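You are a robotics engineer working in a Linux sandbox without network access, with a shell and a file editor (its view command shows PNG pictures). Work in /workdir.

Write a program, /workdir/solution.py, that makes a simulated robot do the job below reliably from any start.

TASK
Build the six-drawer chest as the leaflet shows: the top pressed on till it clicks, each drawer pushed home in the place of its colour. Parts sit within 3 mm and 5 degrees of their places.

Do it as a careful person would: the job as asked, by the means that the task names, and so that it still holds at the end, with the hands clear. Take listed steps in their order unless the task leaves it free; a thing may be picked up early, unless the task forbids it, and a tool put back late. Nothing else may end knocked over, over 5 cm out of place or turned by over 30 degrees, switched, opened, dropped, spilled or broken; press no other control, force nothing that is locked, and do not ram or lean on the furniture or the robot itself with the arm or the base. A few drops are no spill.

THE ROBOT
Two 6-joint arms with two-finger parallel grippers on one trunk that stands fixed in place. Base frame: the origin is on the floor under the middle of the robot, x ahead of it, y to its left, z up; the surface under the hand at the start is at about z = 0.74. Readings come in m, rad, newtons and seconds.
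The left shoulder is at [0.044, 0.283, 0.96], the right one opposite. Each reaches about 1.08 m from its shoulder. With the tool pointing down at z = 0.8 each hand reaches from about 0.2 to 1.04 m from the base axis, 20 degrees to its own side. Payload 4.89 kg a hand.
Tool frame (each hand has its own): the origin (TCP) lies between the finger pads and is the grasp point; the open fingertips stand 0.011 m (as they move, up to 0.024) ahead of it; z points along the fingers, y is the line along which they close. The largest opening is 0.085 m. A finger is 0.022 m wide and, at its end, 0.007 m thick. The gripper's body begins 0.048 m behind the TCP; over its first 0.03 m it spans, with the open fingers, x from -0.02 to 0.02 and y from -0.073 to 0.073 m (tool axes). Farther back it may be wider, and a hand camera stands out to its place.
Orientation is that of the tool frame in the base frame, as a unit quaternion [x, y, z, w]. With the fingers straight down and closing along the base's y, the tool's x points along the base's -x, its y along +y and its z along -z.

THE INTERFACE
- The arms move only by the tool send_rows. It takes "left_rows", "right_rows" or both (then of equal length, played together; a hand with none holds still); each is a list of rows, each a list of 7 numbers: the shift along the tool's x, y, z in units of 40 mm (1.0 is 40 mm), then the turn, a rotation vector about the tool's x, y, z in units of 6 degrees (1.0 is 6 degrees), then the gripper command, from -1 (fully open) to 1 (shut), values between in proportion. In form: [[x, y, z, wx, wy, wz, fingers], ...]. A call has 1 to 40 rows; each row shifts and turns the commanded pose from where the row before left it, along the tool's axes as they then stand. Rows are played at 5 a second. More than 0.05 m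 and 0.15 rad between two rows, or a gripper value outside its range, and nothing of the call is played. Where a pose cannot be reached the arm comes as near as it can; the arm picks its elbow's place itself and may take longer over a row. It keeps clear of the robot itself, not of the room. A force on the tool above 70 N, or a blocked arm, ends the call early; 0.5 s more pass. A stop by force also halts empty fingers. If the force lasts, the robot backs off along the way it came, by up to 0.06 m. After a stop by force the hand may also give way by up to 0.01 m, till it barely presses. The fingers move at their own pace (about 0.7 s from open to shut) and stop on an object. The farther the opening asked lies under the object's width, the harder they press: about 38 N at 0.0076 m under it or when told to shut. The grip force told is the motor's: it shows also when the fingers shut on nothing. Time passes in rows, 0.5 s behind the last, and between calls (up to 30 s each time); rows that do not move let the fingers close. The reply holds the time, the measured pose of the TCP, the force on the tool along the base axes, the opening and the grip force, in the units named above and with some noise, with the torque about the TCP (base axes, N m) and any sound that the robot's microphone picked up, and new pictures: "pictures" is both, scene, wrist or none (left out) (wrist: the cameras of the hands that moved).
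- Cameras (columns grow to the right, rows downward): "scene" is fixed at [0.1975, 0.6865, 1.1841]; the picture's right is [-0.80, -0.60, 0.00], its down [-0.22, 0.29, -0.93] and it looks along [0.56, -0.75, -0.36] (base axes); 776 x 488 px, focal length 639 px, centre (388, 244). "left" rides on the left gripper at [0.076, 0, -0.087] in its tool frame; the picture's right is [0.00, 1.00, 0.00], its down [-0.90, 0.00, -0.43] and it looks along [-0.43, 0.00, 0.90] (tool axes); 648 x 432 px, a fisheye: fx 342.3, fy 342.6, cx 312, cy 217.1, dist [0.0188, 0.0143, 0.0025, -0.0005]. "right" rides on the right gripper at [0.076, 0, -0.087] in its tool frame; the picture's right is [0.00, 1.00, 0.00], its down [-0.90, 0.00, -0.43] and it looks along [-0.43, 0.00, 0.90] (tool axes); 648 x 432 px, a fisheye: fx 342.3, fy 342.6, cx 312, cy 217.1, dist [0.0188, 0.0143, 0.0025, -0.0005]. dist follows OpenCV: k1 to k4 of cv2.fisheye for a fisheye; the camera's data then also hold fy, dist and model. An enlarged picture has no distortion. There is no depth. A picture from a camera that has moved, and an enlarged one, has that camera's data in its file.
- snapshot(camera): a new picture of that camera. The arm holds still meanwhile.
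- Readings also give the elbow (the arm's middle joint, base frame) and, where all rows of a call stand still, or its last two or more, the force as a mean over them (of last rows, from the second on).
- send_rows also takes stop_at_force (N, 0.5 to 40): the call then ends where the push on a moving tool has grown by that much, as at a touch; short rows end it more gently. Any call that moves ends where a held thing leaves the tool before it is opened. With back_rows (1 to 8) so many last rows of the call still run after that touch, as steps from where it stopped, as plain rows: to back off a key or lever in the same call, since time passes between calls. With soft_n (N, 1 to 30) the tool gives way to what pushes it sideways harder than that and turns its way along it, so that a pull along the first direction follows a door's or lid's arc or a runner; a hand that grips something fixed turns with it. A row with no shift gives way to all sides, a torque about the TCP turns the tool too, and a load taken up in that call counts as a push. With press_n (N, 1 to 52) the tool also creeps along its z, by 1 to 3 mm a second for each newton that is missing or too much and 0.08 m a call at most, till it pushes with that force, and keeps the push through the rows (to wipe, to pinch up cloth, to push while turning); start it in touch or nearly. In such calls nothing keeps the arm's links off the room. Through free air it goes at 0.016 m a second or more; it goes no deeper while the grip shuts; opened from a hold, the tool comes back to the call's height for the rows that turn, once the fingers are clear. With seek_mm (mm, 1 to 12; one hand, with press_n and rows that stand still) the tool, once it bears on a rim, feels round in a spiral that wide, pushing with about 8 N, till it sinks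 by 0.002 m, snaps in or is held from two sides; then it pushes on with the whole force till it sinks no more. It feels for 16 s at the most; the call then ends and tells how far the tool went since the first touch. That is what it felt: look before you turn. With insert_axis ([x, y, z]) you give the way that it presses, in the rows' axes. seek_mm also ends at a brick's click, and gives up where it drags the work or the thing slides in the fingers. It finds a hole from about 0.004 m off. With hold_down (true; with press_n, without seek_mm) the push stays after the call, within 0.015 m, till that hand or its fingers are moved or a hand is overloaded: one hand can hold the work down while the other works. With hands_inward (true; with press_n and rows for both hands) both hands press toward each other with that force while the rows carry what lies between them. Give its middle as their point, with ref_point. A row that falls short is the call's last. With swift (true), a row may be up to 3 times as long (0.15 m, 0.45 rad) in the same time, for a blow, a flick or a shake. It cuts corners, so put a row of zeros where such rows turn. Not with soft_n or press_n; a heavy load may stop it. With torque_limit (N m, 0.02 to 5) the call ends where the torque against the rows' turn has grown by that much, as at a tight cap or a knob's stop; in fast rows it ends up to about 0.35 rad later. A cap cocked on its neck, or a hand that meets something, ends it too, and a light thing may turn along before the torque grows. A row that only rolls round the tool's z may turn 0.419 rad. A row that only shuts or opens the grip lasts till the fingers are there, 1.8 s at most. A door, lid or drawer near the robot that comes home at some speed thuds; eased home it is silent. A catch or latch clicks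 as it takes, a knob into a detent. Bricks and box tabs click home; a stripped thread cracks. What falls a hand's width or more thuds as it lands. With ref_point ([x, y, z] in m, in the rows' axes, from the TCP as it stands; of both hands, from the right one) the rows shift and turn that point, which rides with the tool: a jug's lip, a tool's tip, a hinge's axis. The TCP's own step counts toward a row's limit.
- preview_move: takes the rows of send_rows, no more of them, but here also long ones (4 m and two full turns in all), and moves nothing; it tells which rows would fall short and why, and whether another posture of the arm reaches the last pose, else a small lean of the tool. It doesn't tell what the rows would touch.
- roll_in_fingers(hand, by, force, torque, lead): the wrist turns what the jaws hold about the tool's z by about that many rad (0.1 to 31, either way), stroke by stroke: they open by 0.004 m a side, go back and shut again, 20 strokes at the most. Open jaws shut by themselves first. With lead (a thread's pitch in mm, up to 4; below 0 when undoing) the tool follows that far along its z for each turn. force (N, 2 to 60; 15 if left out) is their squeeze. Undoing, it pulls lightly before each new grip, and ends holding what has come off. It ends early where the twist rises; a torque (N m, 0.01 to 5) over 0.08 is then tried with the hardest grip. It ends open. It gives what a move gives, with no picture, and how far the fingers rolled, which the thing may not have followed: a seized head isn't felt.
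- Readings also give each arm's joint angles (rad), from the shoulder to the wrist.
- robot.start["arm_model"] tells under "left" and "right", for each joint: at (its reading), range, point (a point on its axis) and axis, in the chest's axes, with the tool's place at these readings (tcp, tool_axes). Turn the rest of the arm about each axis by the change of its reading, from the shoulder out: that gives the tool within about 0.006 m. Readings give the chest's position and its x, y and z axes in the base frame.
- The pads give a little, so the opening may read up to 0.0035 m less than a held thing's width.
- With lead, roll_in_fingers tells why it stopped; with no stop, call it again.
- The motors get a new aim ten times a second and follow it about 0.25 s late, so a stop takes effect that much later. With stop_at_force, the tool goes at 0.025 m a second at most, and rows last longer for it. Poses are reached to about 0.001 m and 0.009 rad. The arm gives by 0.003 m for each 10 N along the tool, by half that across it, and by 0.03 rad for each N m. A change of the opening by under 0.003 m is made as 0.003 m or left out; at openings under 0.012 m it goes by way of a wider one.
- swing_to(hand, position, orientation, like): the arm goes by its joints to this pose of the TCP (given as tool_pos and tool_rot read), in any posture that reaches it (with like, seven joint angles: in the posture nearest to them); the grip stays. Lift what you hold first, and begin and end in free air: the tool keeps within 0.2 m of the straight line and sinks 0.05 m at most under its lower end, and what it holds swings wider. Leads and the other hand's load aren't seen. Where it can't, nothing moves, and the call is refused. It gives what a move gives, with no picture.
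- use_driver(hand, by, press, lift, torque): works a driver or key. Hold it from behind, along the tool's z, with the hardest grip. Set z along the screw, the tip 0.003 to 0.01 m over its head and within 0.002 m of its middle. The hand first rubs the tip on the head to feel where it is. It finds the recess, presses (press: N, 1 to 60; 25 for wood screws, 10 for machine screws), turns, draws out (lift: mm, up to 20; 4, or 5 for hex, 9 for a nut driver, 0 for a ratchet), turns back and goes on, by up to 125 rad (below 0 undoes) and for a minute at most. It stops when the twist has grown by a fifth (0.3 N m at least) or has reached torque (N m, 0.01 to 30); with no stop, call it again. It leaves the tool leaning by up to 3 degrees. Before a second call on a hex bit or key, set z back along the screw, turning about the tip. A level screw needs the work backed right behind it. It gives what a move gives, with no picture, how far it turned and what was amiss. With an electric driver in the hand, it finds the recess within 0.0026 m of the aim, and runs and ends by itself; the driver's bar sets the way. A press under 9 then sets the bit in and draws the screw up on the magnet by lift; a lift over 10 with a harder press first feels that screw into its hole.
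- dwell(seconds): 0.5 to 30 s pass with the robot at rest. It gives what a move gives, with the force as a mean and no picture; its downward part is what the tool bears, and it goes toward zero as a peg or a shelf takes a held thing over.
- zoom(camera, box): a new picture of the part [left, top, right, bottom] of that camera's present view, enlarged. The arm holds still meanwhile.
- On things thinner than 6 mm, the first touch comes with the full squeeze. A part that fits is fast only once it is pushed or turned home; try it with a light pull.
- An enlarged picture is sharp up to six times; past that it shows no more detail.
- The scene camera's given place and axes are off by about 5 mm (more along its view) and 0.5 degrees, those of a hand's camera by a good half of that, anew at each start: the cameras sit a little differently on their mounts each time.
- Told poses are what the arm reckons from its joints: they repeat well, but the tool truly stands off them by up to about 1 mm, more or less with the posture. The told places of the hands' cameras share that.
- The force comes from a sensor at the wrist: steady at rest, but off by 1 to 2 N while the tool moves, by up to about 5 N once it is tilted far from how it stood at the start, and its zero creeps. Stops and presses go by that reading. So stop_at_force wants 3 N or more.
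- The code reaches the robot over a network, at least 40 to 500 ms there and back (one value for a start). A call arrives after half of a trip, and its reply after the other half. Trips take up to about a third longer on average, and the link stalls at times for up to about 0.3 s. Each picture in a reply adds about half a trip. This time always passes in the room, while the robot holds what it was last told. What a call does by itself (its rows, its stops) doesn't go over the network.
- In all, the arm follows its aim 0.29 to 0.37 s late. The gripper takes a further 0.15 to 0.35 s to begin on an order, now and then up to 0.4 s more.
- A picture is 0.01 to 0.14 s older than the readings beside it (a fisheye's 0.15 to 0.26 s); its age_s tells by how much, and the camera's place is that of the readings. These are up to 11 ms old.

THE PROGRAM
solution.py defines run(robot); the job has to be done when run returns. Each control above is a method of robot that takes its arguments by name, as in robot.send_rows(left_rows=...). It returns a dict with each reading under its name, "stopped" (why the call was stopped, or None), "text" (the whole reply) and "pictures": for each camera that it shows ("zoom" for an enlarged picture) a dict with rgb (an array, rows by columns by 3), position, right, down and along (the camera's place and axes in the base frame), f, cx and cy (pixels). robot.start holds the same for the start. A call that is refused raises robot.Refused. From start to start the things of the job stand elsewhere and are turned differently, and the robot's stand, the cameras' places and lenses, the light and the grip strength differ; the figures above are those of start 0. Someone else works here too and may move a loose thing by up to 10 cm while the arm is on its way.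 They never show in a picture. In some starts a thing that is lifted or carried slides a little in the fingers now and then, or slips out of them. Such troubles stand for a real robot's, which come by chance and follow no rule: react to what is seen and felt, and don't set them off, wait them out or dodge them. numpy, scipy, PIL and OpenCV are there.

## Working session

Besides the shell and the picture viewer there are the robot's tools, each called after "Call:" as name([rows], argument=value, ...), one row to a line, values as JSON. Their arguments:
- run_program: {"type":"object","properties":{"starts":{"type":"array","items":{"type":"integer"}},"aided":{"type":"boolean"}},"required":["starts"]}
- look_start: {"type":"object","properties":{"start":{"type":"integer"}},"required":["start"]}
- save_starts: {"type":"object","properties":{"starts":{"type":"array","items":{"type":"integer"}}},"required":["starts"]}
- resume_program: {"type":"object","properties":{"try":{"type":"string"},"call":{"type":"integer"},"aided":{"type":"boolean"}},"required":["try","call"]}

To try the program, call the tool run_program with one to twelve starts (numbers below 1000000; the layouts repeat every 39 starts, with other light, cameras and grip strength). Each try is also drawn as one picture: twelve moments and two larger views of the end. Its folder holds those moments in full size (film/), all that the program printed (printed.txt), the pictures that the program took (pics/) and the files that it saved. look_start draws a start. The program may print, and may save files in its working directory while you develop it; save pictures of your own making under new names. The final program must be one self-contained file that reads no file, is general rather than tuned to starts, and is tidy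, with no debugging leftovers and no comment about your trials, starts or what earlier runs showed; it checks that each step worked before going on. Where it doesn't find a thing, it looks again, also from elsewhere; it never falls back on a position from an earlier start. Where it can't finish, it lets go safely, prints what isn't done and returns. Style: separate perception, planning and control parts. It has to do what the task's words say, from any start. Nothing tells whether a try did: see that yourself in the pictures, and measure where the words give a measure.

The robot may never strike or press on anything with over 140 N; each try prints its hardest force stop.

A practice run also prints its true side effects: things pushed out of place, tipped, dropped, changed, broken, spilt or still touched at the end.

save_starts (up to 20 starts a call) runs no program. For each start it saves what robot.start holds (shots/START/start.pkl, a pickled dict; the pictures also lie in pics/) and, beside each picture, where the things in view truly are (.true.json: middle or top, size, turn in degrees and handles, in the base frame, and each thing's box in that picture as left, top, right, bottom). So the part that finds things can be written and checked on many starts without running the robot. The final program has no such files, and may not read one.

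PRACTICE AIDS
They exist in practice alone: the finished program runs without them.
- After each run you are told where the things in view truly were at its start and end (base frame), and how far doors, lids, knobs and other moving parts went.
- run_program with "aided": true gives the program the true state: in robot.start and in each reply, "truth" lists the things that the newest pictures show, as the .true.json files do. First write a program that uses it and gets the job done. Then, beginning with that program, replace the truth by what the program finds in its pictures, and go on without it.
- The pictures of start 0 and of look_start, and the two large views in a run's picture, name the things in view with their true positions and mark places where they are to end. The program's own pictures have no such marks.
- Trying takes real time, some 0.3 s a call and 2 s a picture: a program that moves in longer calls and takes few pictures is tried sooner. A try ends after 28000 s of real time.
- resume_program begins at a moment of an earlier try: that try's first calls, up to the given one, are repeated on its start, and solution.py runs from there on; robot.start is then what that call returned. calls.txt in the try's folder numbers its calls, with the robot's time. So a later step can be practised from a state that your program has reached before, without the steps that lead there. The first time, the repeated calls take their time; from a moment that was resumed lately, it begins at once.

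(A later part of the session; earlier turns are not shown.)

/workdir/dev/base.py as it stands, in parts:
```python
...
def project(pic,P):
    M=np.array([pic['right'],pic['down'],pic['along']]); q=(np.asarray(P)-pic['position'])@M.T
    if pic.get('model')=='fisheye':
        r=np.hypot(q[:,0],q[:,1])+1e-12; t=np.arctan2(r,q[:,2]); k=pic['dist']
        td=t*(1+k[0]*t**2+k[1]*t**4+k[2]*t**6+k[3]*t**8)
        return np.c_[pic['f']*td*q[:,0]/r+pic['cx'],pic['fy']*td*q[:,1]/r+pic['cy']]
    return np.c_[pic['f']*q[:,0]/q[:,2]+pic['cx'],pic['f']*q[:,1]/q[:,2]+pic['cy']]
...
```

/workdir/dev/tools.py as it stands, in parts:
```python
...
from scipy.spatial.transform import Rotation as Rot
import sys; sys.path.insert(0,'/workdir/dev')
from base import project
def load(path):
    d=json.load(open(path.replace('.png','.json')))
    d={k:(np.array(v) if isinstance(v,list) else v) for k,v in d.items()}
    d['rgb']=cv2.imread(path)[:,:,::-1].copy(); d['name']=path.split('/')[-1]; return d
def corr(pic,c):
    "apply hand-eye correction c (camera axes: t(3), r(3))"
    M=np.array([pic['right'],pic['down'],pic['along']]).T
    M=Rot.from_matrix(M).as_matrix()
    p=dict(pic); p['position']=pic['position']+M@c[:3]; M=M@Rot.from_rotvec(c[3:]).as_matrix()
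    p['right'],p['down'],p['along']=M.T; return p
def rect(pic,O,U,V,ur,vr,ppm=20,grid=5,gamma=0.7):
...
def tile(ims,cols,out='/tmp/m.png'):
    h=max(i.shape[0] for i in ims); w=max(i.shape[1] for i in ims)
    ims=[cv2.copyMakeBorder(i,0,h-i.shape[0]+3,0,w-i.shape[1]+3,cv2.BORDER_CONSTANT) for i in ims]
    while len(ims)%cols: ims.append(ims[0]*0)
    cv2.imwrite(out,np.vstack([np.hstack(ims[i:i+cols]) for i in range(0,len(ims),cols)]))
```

View /tmp/m.png

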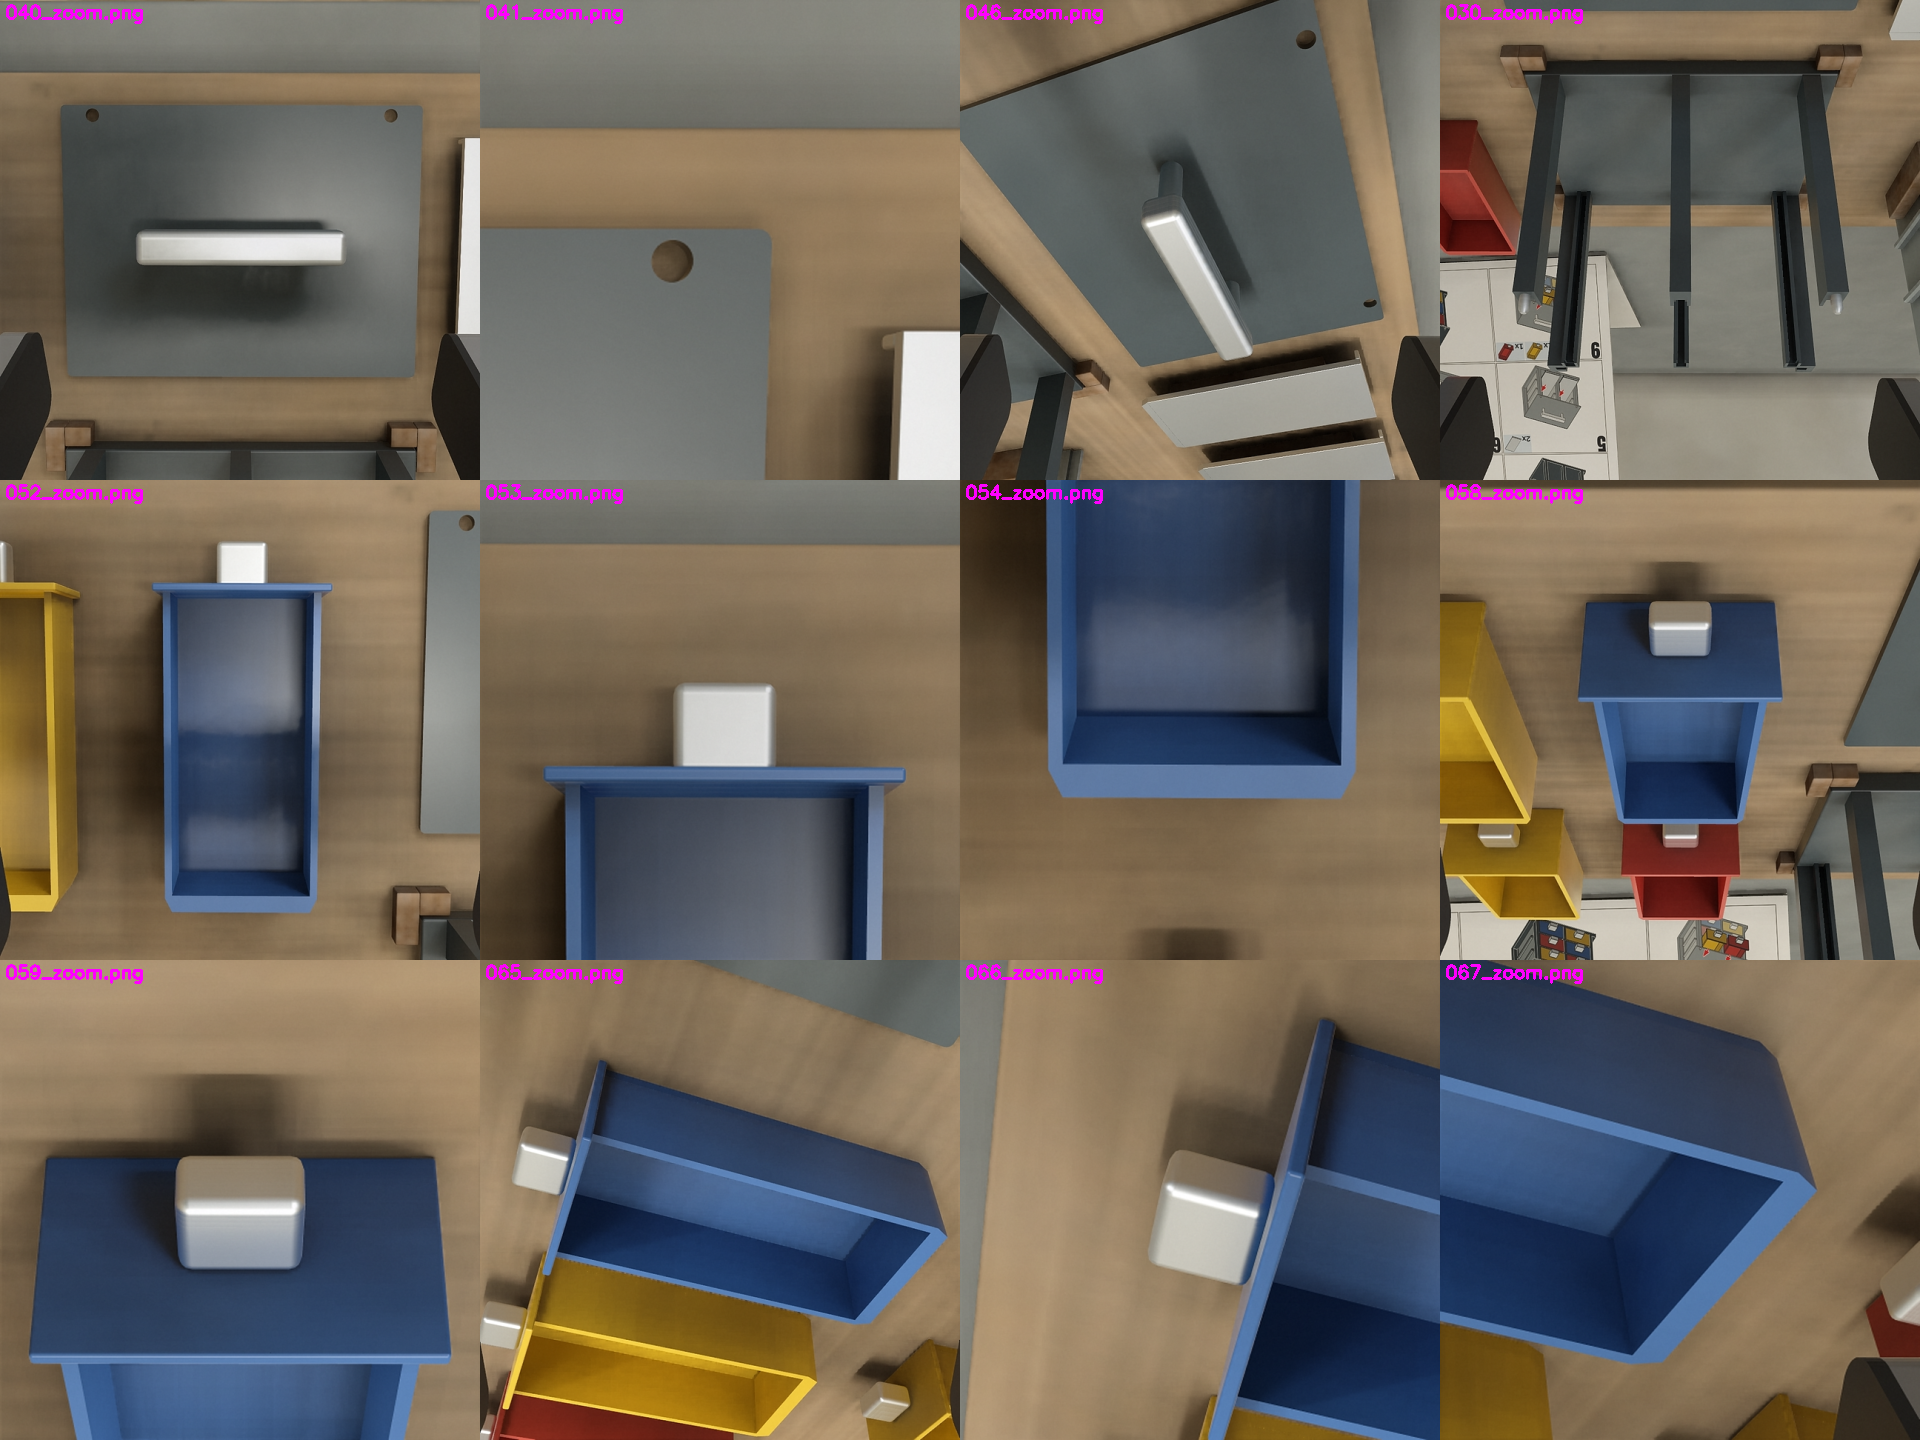

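View /tmp/m2.png

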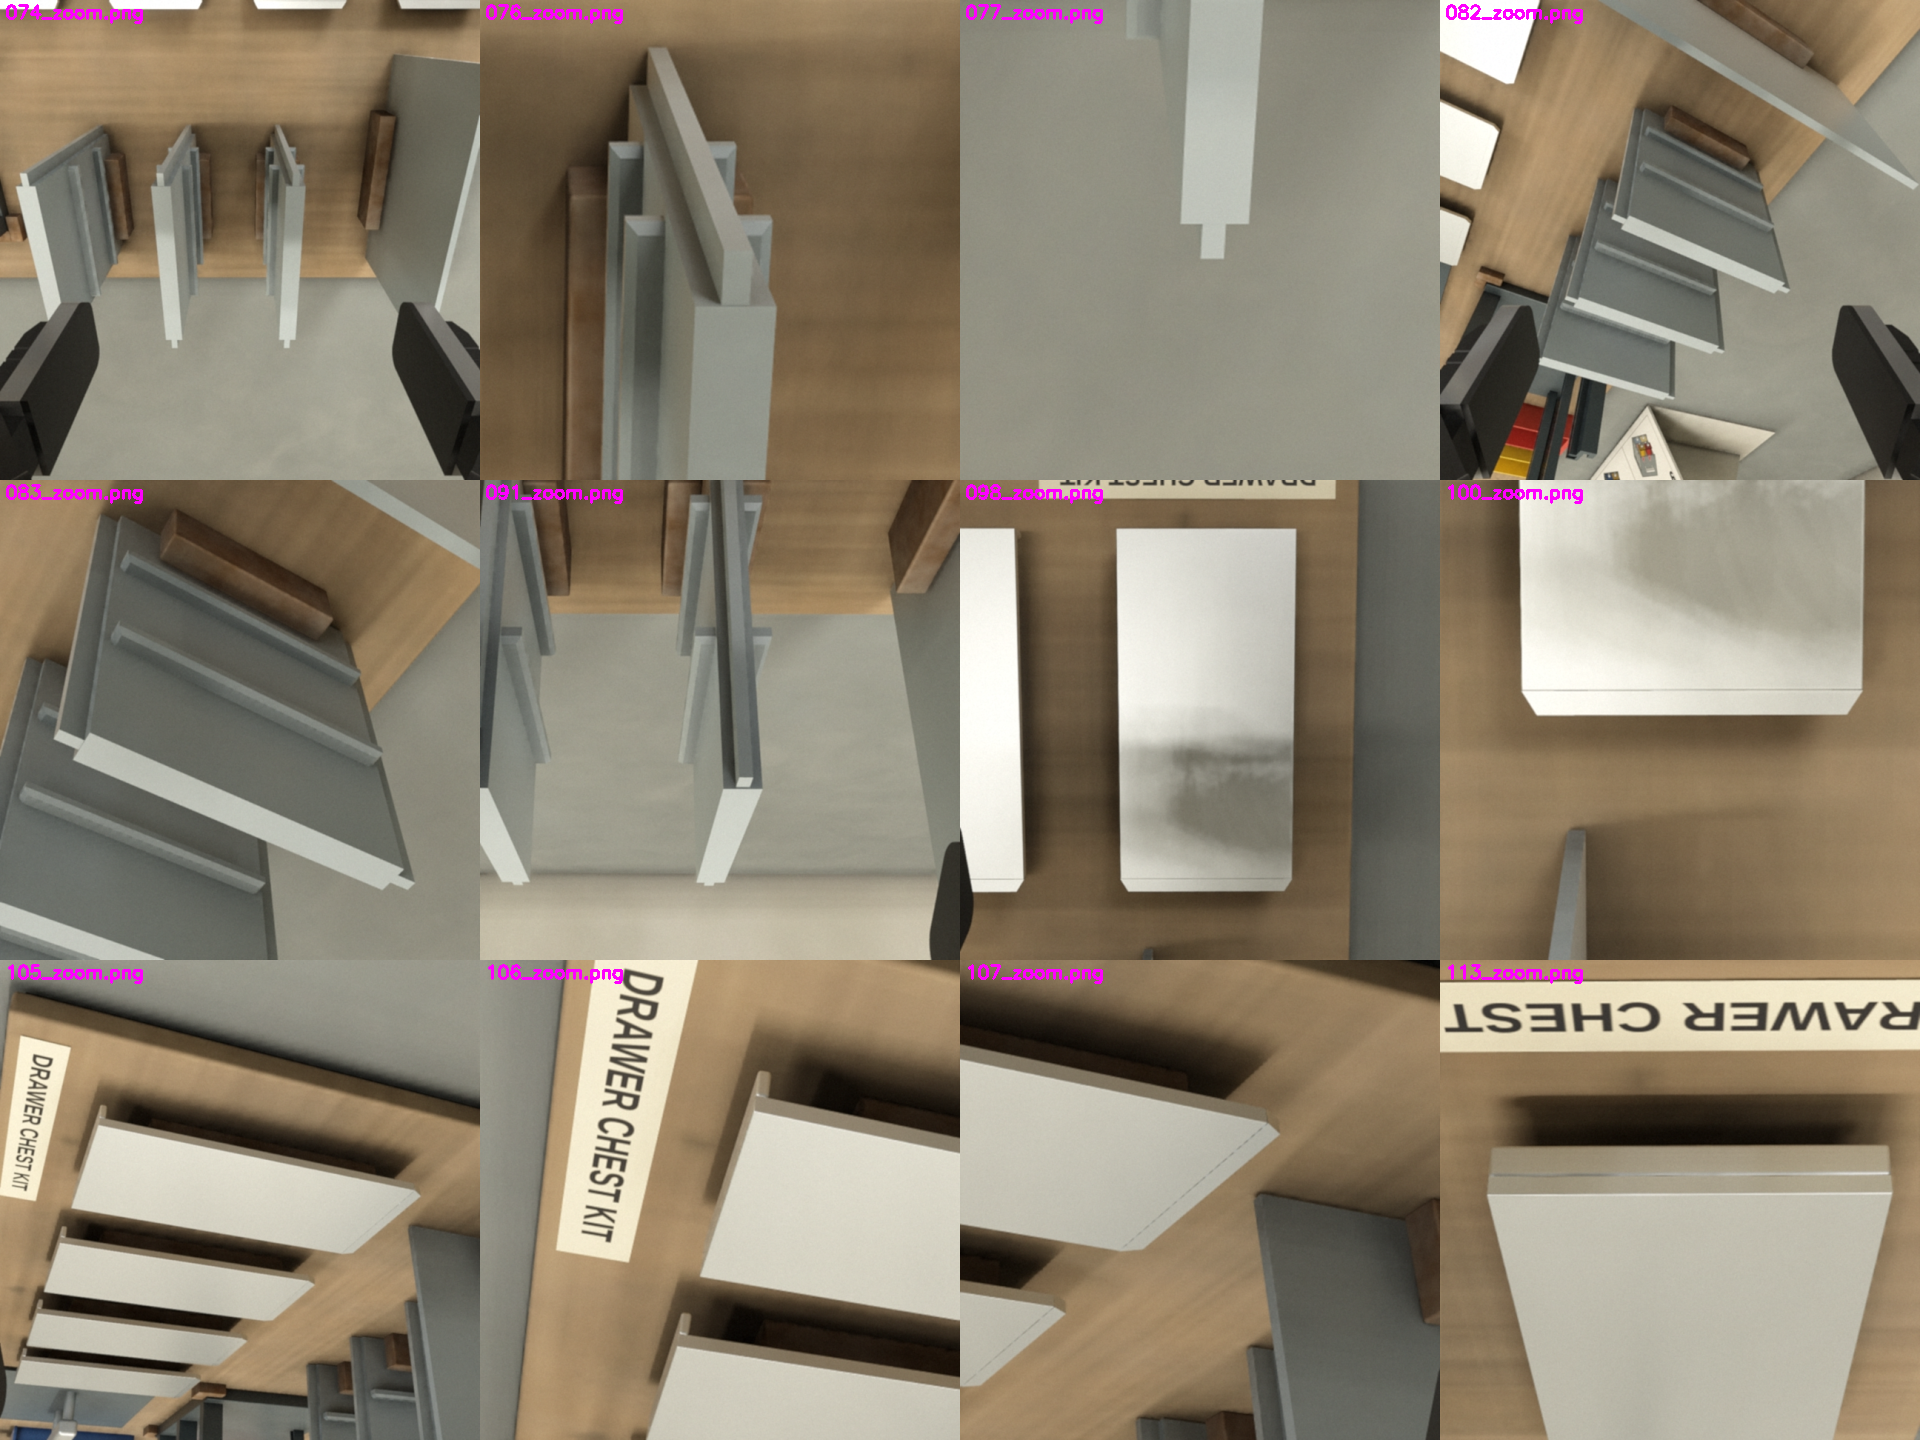

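```bash
cd /workdir; cat > dev/geofit.py <<'EOF'
"""development only: fit part dimensions + camera mount from saved pictures"""
import sys; sys.path.insert(0,'/workdir/dev')
from tools import *
def box_edges(boxes,step=2.0):
    "returns (box idx, axis, corner sel (3), frac) for real edges"
    B=np.array(boxes,float); out=[]
    lo=B.min(2); hi=B.max(2)
    def inside(P): return ((P[:,None]>lo)&(P[:,None]<hi)).all(2).any(1)
    for bi in range(len(B)):
        for a in range(3):
            b,c=(a+1)%3,(a+2)%3; L=hi[bi,a]-lo[bi,a]
            if L<2.4: continue
            n=max(1,int(L/step)); fr=(np.arange(n)+0.5)/n
            for sb in (0,1):
                for sc in (0,1):
                    W=np.zeros((n,3)); W[:,a]=fr; W[:,b]=sb; W[:,c]=sc
                    P=B[bi,:,0]+W*(B[bi,:,1]-B[bi,:,0])
                    cnt=0
                    for eb in (-.03,.03):
                        for ec in (-.03,.03):
                            Q=P.copy(); Q[:,b]+=eb; Q[:,c]+=ec; cnt=cnt+inside(Q)
                    for i in np.nonzero(cnt%2==1)[0]: out.append((bi,a,*W[i]))
    return np.array(out)
def pts_of(boxes,E):
    B=np.array(boxes,float)[E[:,0].astype(int)]; return B[:,:,0]+E[:,2:]*(B[:,:,1]-B[:,:,0])
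def hidden(P,eye,boxes):
    B=np.array(boxes,float); lo=B.min(2)+0.04; hi=B.max(2)-0.04
    d=eye-P; d=np.where(abs(d)<1e-9,1e-9,d)
    t0=(lo-P[:,None])/d[:,None]; t1=(hi-P[:,None])/d[:,None]
    a=np.minimum(t0,t1).max(2); b=np.maximum(t0,t1).min(2)
    return ((a<b)&(b>0)&(a<1)).any(1)
def candidates(pic,X,T,reach,sig=1.0):
    q=project(pic,X); t=project(pic,X+T*1e-4)-q; L=np.linalg.norm(t,axis=1); t/=L[:,None]+1e-12
    n=np.c_[-t[:,1],t[:,0]]; h,w=pic['rgb'].shape[:2]
    ok=(q[:,0]>4)&(q[:,0]<w-4)&(q[:,1]>4)&(q[:,1]<h-4)&((X-pic['position'])@pic['along']>0.01)
    s=np.arange(-reach,reach+1)
    key=('im',sig)
    if key not in pic['cache']: pic['cache'][key]=cv2.GaussianBlur(np.sqrt(pic['rgb'].astype(np.float32)+8)*20,(0,0),sig)
    im=pic['cache'][key]; col=0
    if not ok.any(): return ok,n,np.zeros((len(X),1)),np.zeros((len(X),1))
    for k in (-2,0,2):
        G=(q[:,None]+s[None,:,None]*n[:,None]+k*t[:,None]-0.5).astype(np.float32); G[~ok]=0
        col=col+cv2.remap(im,G[...,0],G[...,1],cv2.INTER_LINEAR,borderMode=cv2.BORDER_REPLICATE)/3
    g=np.linalg.norm(col[:,2:]-col[:,:-2],axis=2)/2
    a,b,c=g[:,:-2],g[:,1:-1],g[:,2:]
    pk=(b>a)&(b>=c)&(b>1.8)
    off=s[2:-2]+0.5*(a-c)/np.minimum(a-2*b+c,-1e-6)*pk
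    st=np.where(pk,b/(b+5),0)
    k=np.argsort(-st,axis=1)[:,:6]
    return ok,n,np.take_along_axis(off,k,1),np.take_along_axis(st,k,1)
def fit(views,model,par,free,poses,cam,pose_sig,cam_sig=(3e-3,5e-3),view_sig=(3e-4,5e-4),sched=(2,1,0.5,0.25,0.12,0.08),keep=None,verbose=True,extra=None):
    """views: list of (pic, group id); poses: list of [R,t] instances; par: dict"""
    groups=sorted({g for _,g in views}); dv={g:np.zeros(6) for g in groups}
    for p,_ in views: p.setdefault('cache',{})
    nf=len(free); no=6*len(poses); N=nf+no+6+6*len(groups); cam=cam.copy(); cam0=cam.copy()
    acc=np.zeros(N)
    pr=np.r_[np.full(nf,1/2.),np.tile(1/np.array(pose_sig),len(poses)),np.repeat(1/np.array(cam_sig),3),np.tile(np.repeat(1/np.array(view_sig),3),len(groups))]
    for sg in sched:
        boxes=model(par); E=box_edges(boxes); P=pts_of(boxes,E); T=np.eye(3)[E[:,1].astype(int)]
        if keep is not None: m=keep(P,T,par); E,P,T=E[m],P[m],T[m]
        dP=[(pts_of(model({**par,k:par[k]+0.01}),E)-P)/0.01 for k in free]
        Js=[];Ds=[];Ss=[];Ws=[];log=[]
        for pic0,g in views:
            pic=corr(corr(pic0,cam),dv[g]); M=np.array([pic['right'],pic['down'],pic['along']]).T
            for oi,(R,t) in enumerate(poses):
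                X=P/1000@R.T+t; vis=np.ones(len(X),bool)
                for (R2,t2) in poses: vis&=~hidden((X-t2)@R2*1000,(pic['position']-t2)@R2*1000,boxes+(extra or []))
                if not vis.any(): continue
                X=X[vis]; rng=np.linalg.norm(X-pic['position'],axis=1); ppm=pic['f']/np.median(rng)/1000
                ok,n,off,st=candidates(pic,X,T[vis]@R.T,int(max(6,3*sg*ppm+3)),max(1.0,round(sg*ppm/4)))
                if not ok.any(): continue
                q=project(pic,X); G=np.stack([((project(pic,X+e*1e-5)-q)*n).sum(1)/1e-5 for e in np.eye(3)],1)
                sc=np.linalg.norm(G,axis=1)/1000; G=G/sc[:,None]   # mm per m
                J=np.zeros((len(X),N))
                for i in range(nf): J[:,i]=((dP[i][vis]/1000@R.T)*G).sum(1)
                J[:,nf+6*oi:nf+6*oi+6]=np.c_[G,np.cross(X-t,G)]
                Jc=-np.c_[G@M,np.cross(X-pic['position'],G)@M]
                J[:,nf+no:nf+no+6]=Jc; k=nf+no+6+6*groups.index(g); J[:,k:k+6]=Jc
                Js.append(J[ok]); Ds.append((off/sc[:,None])[ok]); Ss.append(st[ok]); Ws.append(np.maximum(sg,0.6/sc[ok]))
                pic0['last']=(q[ok],n[ok]) if oi==0 or 'last' not in pic0 else tuple(np.r_[a,b] for a,b in zip(pic0['last'],(q[ok],n[ok])))
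        J=np.vstack(Js); K=max(d.shape[1] for d in Ds); pad=lambda a:np.pad(a,((0,0),(0,K-a.shape[1])))
        D=np.vstack([pad(d) for d in Ds]); S=np.vstack([pad(d) for d in Ss]); W=np.concatenate(Ws); x=np.zeros(N)
        for it in range(8):
            r=D-(J@x)[:,None]; w=S*np.exp(-0.5*(r/W[:,None])**2); w/=w.sum(1,keepdims=True)+0.05
            ww=w.sum(1)/W**2*0.1; y=(w*D).sum(1)/(w.sum(1)+1e-9)
            H=J.T@(J*ww[:,None])+np.diag(pr**2); x=np.linalg.solve(H,J.T@(ww*y)-pr**2*acc)
        acc+=x
        for i,k in enumerate(free): par[k]+=x[i]
        for oi,ps in enumerate(poses):
            d=x[nf+6*oi:nf+6*oi+6]; ps[1]=ps[1]+d[:3]; ps[0]=Rot.from_rotvec(d[3:]).as_matrix()@ps[0]
        cam+=x[nf+no:nf+no+6]
        for i,g in enumerate(groups): dv[g]+=x[nf+no+6+6*i:nf+no+12+6*i]
        if verbose: print(sg,'n',len(J),'matched %.2f'%w.sum(1).mean(),'rms %.3f'%np.sqrt((w*r**2).sum()/w.sum()))
    sd=np.sqrt(np.diag(np.linalg.inv(H)))
    if verbose:
        print(' '.join(f'{k}={par[k]:.2f}({sd[i]:.2f})' for i,k in enumerate(free)))
        for R,t in poses: print('pose',(t*1000).round(2),np.degrees(Rot.from_matrix(R).as_rotvec()).round(2))
        print('cam',repr(cam.round(5)),(sd[nf+no:nf+no+3]*1000).round(2),np.degrees(sd[nf+no+3:nf+no+6]).round(3))
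        for g in groups: print('view',g,(dv[g][:3]*1000).round(2),np.degrees(dv[g][3:]).round(3))
    return cam,dv
def draw(pic):
    im=pic['rgb'][:,:,::-1].copy(); im=((im/255.)**0.7*255).astype(np.uint8)
    for q,n in zip(*pic['last']):
        t=np.array([n[1],-n[0]])*1.2; cv2.line(im,tuple(((q-0.5-t)*16).astype(int)),tuple(((q-0.5+t)*16).astype(int)),(0,255,0),1,cv2.LINE_AA,4)
    return im
EOF
cat > dev/g_frame.py <<'EOF'
import sys; sys.path.insert(0,'/workdir/dev')
from geofit import *
P='/workdir/runs/004_start0/pics/'
par=dict(bx=61.5,by=80,bz=8,H=126,sp=66,pw=4.5,gw=2.1,mw=2.9,md=2.5,f0=-61.5,f1=-52.9,f2=-52.1,f3=-46,r3=41.8,r2=48.4,r1=49.1,r0=51.5,c0=47.5,c1=51.7,c2=55.9,c3=60.5,cy=75.9,co=80,ci=70.5)
def frame(p):
    globals().update(p)
    B=[[(-bx,bx),(-by,by),(0,bz)]]
    for y in (-sp,0,sp):
        for (a0,a1,a2,a3) in ((f0,f1,f2,f3),(r0,r1,r2,r3)):
            B+=[[(a0,a1),(y-pw,y+pw),(bz,H)],[(a1,a2),(y-mw,y+mw),(bz,H-md)]]
            for s in (-1,1):
                B+=[[(a1,a3),(y+s*mw,y+s*pw),(bz,H)],[(a2,a3),(y+s*gw,y+s*mw),(bz,H-md)]]
    for s in (-1,1):
        B+=[[(c0,c3),(s*cy,s*co),(bz,H)],[(c0,c1),(s*(sp+pw),s*cy),(bz,H)],[(c2,c3),(s*ci,s*cy),(bz,H)]]
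    return B
if __name__=='__main__':
    G={0:[4,5,6,7,8,9],1:[13,14,15,16,17,18],2:[21,22,24,25,26,27],3:[30,31,32,33,34,35]}
    views=[(load(P+f'{n:03d}_zoom.png'),g) for g in G for n in G[g]]
    poses=[[np.eye(3),np.array([0.816,-0.07,0.752])]]
    wide=[v for v in views if v[0]['f']<1200]
    cam,dv=fit(wide,frame,par,[],poses,np.zeros(6),[1e-3,1e-3,1e-6,1e-6,1e-6,1e-6],sched=(3,2,1.5,1,0.7,0.5))
    cam,dv=fit(views,frame,par,list(par),poses,cam,[1e-3,1e-3,1e-6,1e-6,1e-6,1e-6],sched=(0.7,0.5,0.35,0.25,0.2,0.12,0.08,0.08))
    tile([draw(views[i][0]) for i in (0,2,6,8,18,19)],3)
EOF
time python3 dev/g_frame.py
```

```text
3 n 8952 matched 0.94 rms 2.326
2 n 8953 matched 0.96 rms 1.540
1.5 n 8943 matched 0.95 rms 1.143
1 n 8943 matched 0.94 rms 0.753
0.7 n 8940 matched 0.92 rms 0.522
0.5 n 8943 matched 0.89 rms 0.402

pose [816.79 -70.61 752.  ] [ 0.  0. -0.]
cam array([ 0.0001 , -0.00593, -0.00135, -0.00715, -0.00329, -0.00423]) [0.34 0.36 0.25] [0.049 0.03  0.028]
view 0 [ 0.06  0.28 -0.1 ] [-0.015  0.    -0.007]
view 1 [-0.29 -0.08  0.54] [-0.002  0.023 -0.051]
view 2 [0.06 0.15 0.48] [-0.014 -0.034  0.049]
view 3 [ 0.17 -0.41 -0.94] [0.027 0.008 0.006]
0.7 n 14414 matched 0.93 rms 0.403
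0.5 n 14466 matched 0.92 rms 0.266
0.35 n 14512 matched 0.90 rms 0.170
0.25 n 14570 matched 0.89 rms 0.126
0.2 n 14575 matched 0.88 rms 0.114
0.12 n 14559 matched 0.87 rms 0.107
0.08 n 14546 matched 0.86 rms 0.108
0.08 n 14549 matched 0.86 rms 0.108
bx=60.94(0.27) by=79.33(0.34) bz=10.20(0.09) H=129.80(0.55) sp=65.68(0.28) pw=4.51(0.02) gw=2.04(0.01) mw=2.91(0.03) md=1.99(0.05) f0=-61.18(0.27) f1=-52.54(0.24) f2=-52.10(2.00) f3=-45.72(0.20) r3=42.80(0.19) r2=48.78(0.22) r1=49.69(0.23) r0=52.30(0.23) c0=48.28(0.22) c1=52.55(0.25) c2=56.61(0.26) c3=61.27(0.27) cy=75.60(0.33) co=79.63(0.34) ci=70.16(0.30)
pose [816.19 -70.59 752.  ] [ 0. -0. -0.]
cam array([ 8.00e-05, -2.16e-03, -2.17e-03,  3.30e-04, -3.07e-03, -4.15e-03]) [0.29 0.36 1.56] [0.019 0.016 0.015]
view 0 [0.04 0.18 0.04] [ 0.008 -0.003 -0.046]
view 1 [-0.14 -0.02  0.17] [0.005 0.009 0.022]
view 2 [-0.02  0.16  0.14] [-0.009 -0.024 -0.009]
view 3 [ 0.11 -0.27 -0.36] [0.001 0.018 0.033]
real	0m11.271s
user	0m12.159s
sys	0m1.047s
```

View /tmp/m.png

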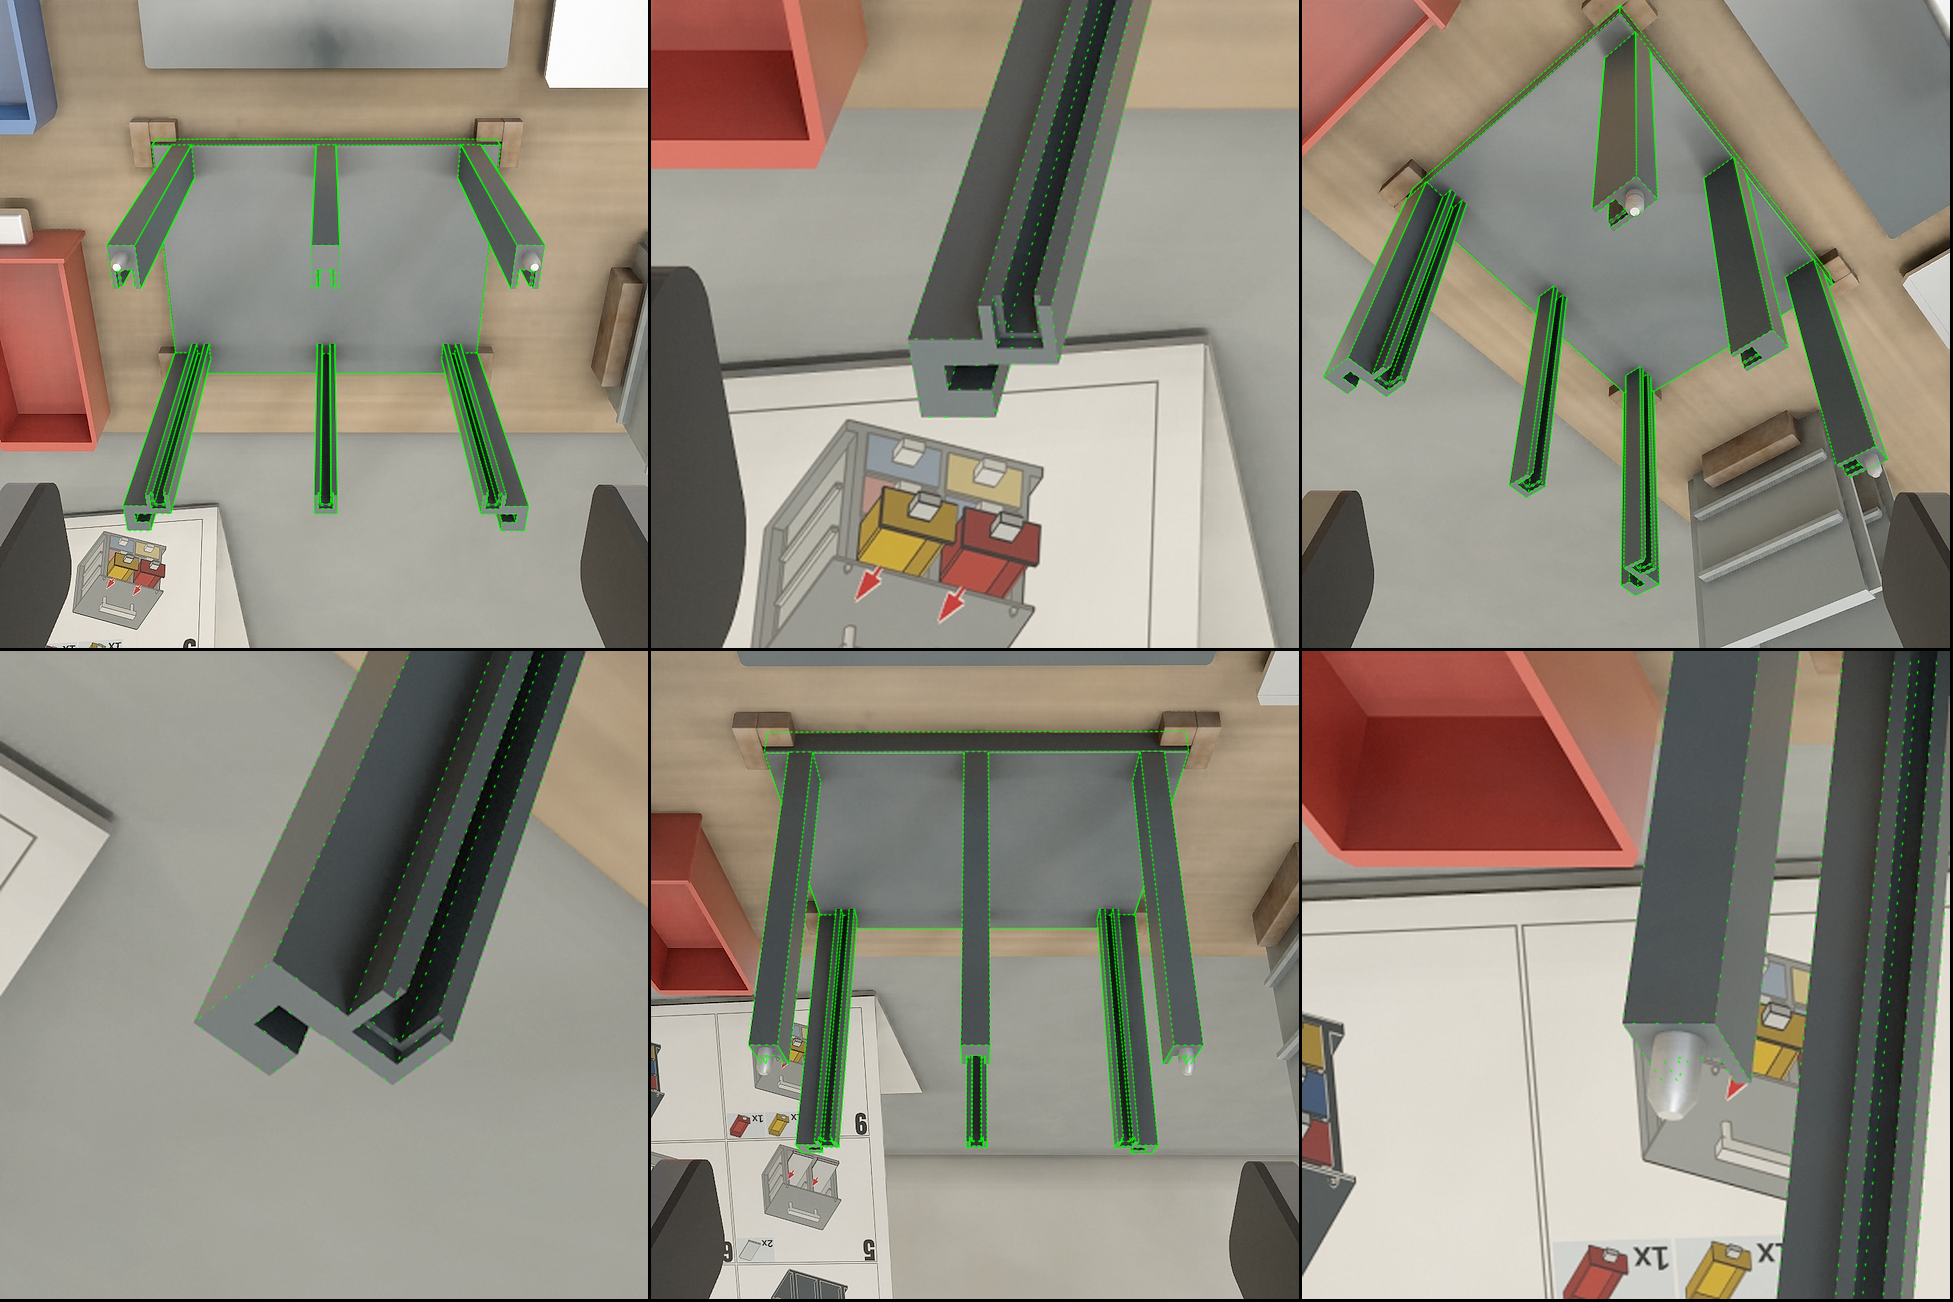

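```bash
cd /workdir; cat > /tmp/a.py <<'EOF'
import sys; sys.path.insert(0,'/workdir/dev')
from tools import *
P='/workdir/runs/004_start0/pics/'
cam=np.array([ 8.00e-05, -2.16e-03, -2.17e-03,  3.30e-04, -3.07e-03, -4.15e-03])
ims=[]
ims.append(rect(load(P+'083_zoom.png'),[0.85,0.214+0.0045,0.752],[1,0,0],[0,0,1],(-60,60),(-5,125),ppm=5,grid=10))
ims.append(rect(corr(load(P+'040_zoom.png'),cam),[0.661,-0.0706,0.756],[0,1,0],[1,0,0],(-85,85),(-70,70),ppm=4,grid=10))
ims.append(rect(corr(load(P+'052_zoom.png'),cam),[0.679,-0.2206,0.785],[0,1,0],[1,0,0],(-40,40),(-70,70),ppm=5,grid=10))
ims.append(rect(corr(load(P+'065_zoom.png'),cam),[0.679,-0.2206+0.027,0.752],[1,0,0],[0,0,1],(-70,70),(-10,50),ppm=5,grid=10))
ims.append(rect(corr(load(P+'059_zoom.png'),cam),[0.679-0.0515,-0.2206,0.752],[0,1,0],[0,0,1],(-35,35),(-10,50),ppm=8,grid=5))
ims.append(rect(load(P+'106_zoom.png'),[0.672,0.31+0.0275,0.752],[1,0,0],[0,0,1],(-65,-25),(-5,25),ppm=12,grid=2))
tile(ims,3)
EOF
python3 /tmp/a.py
```

```text
(no output)
```

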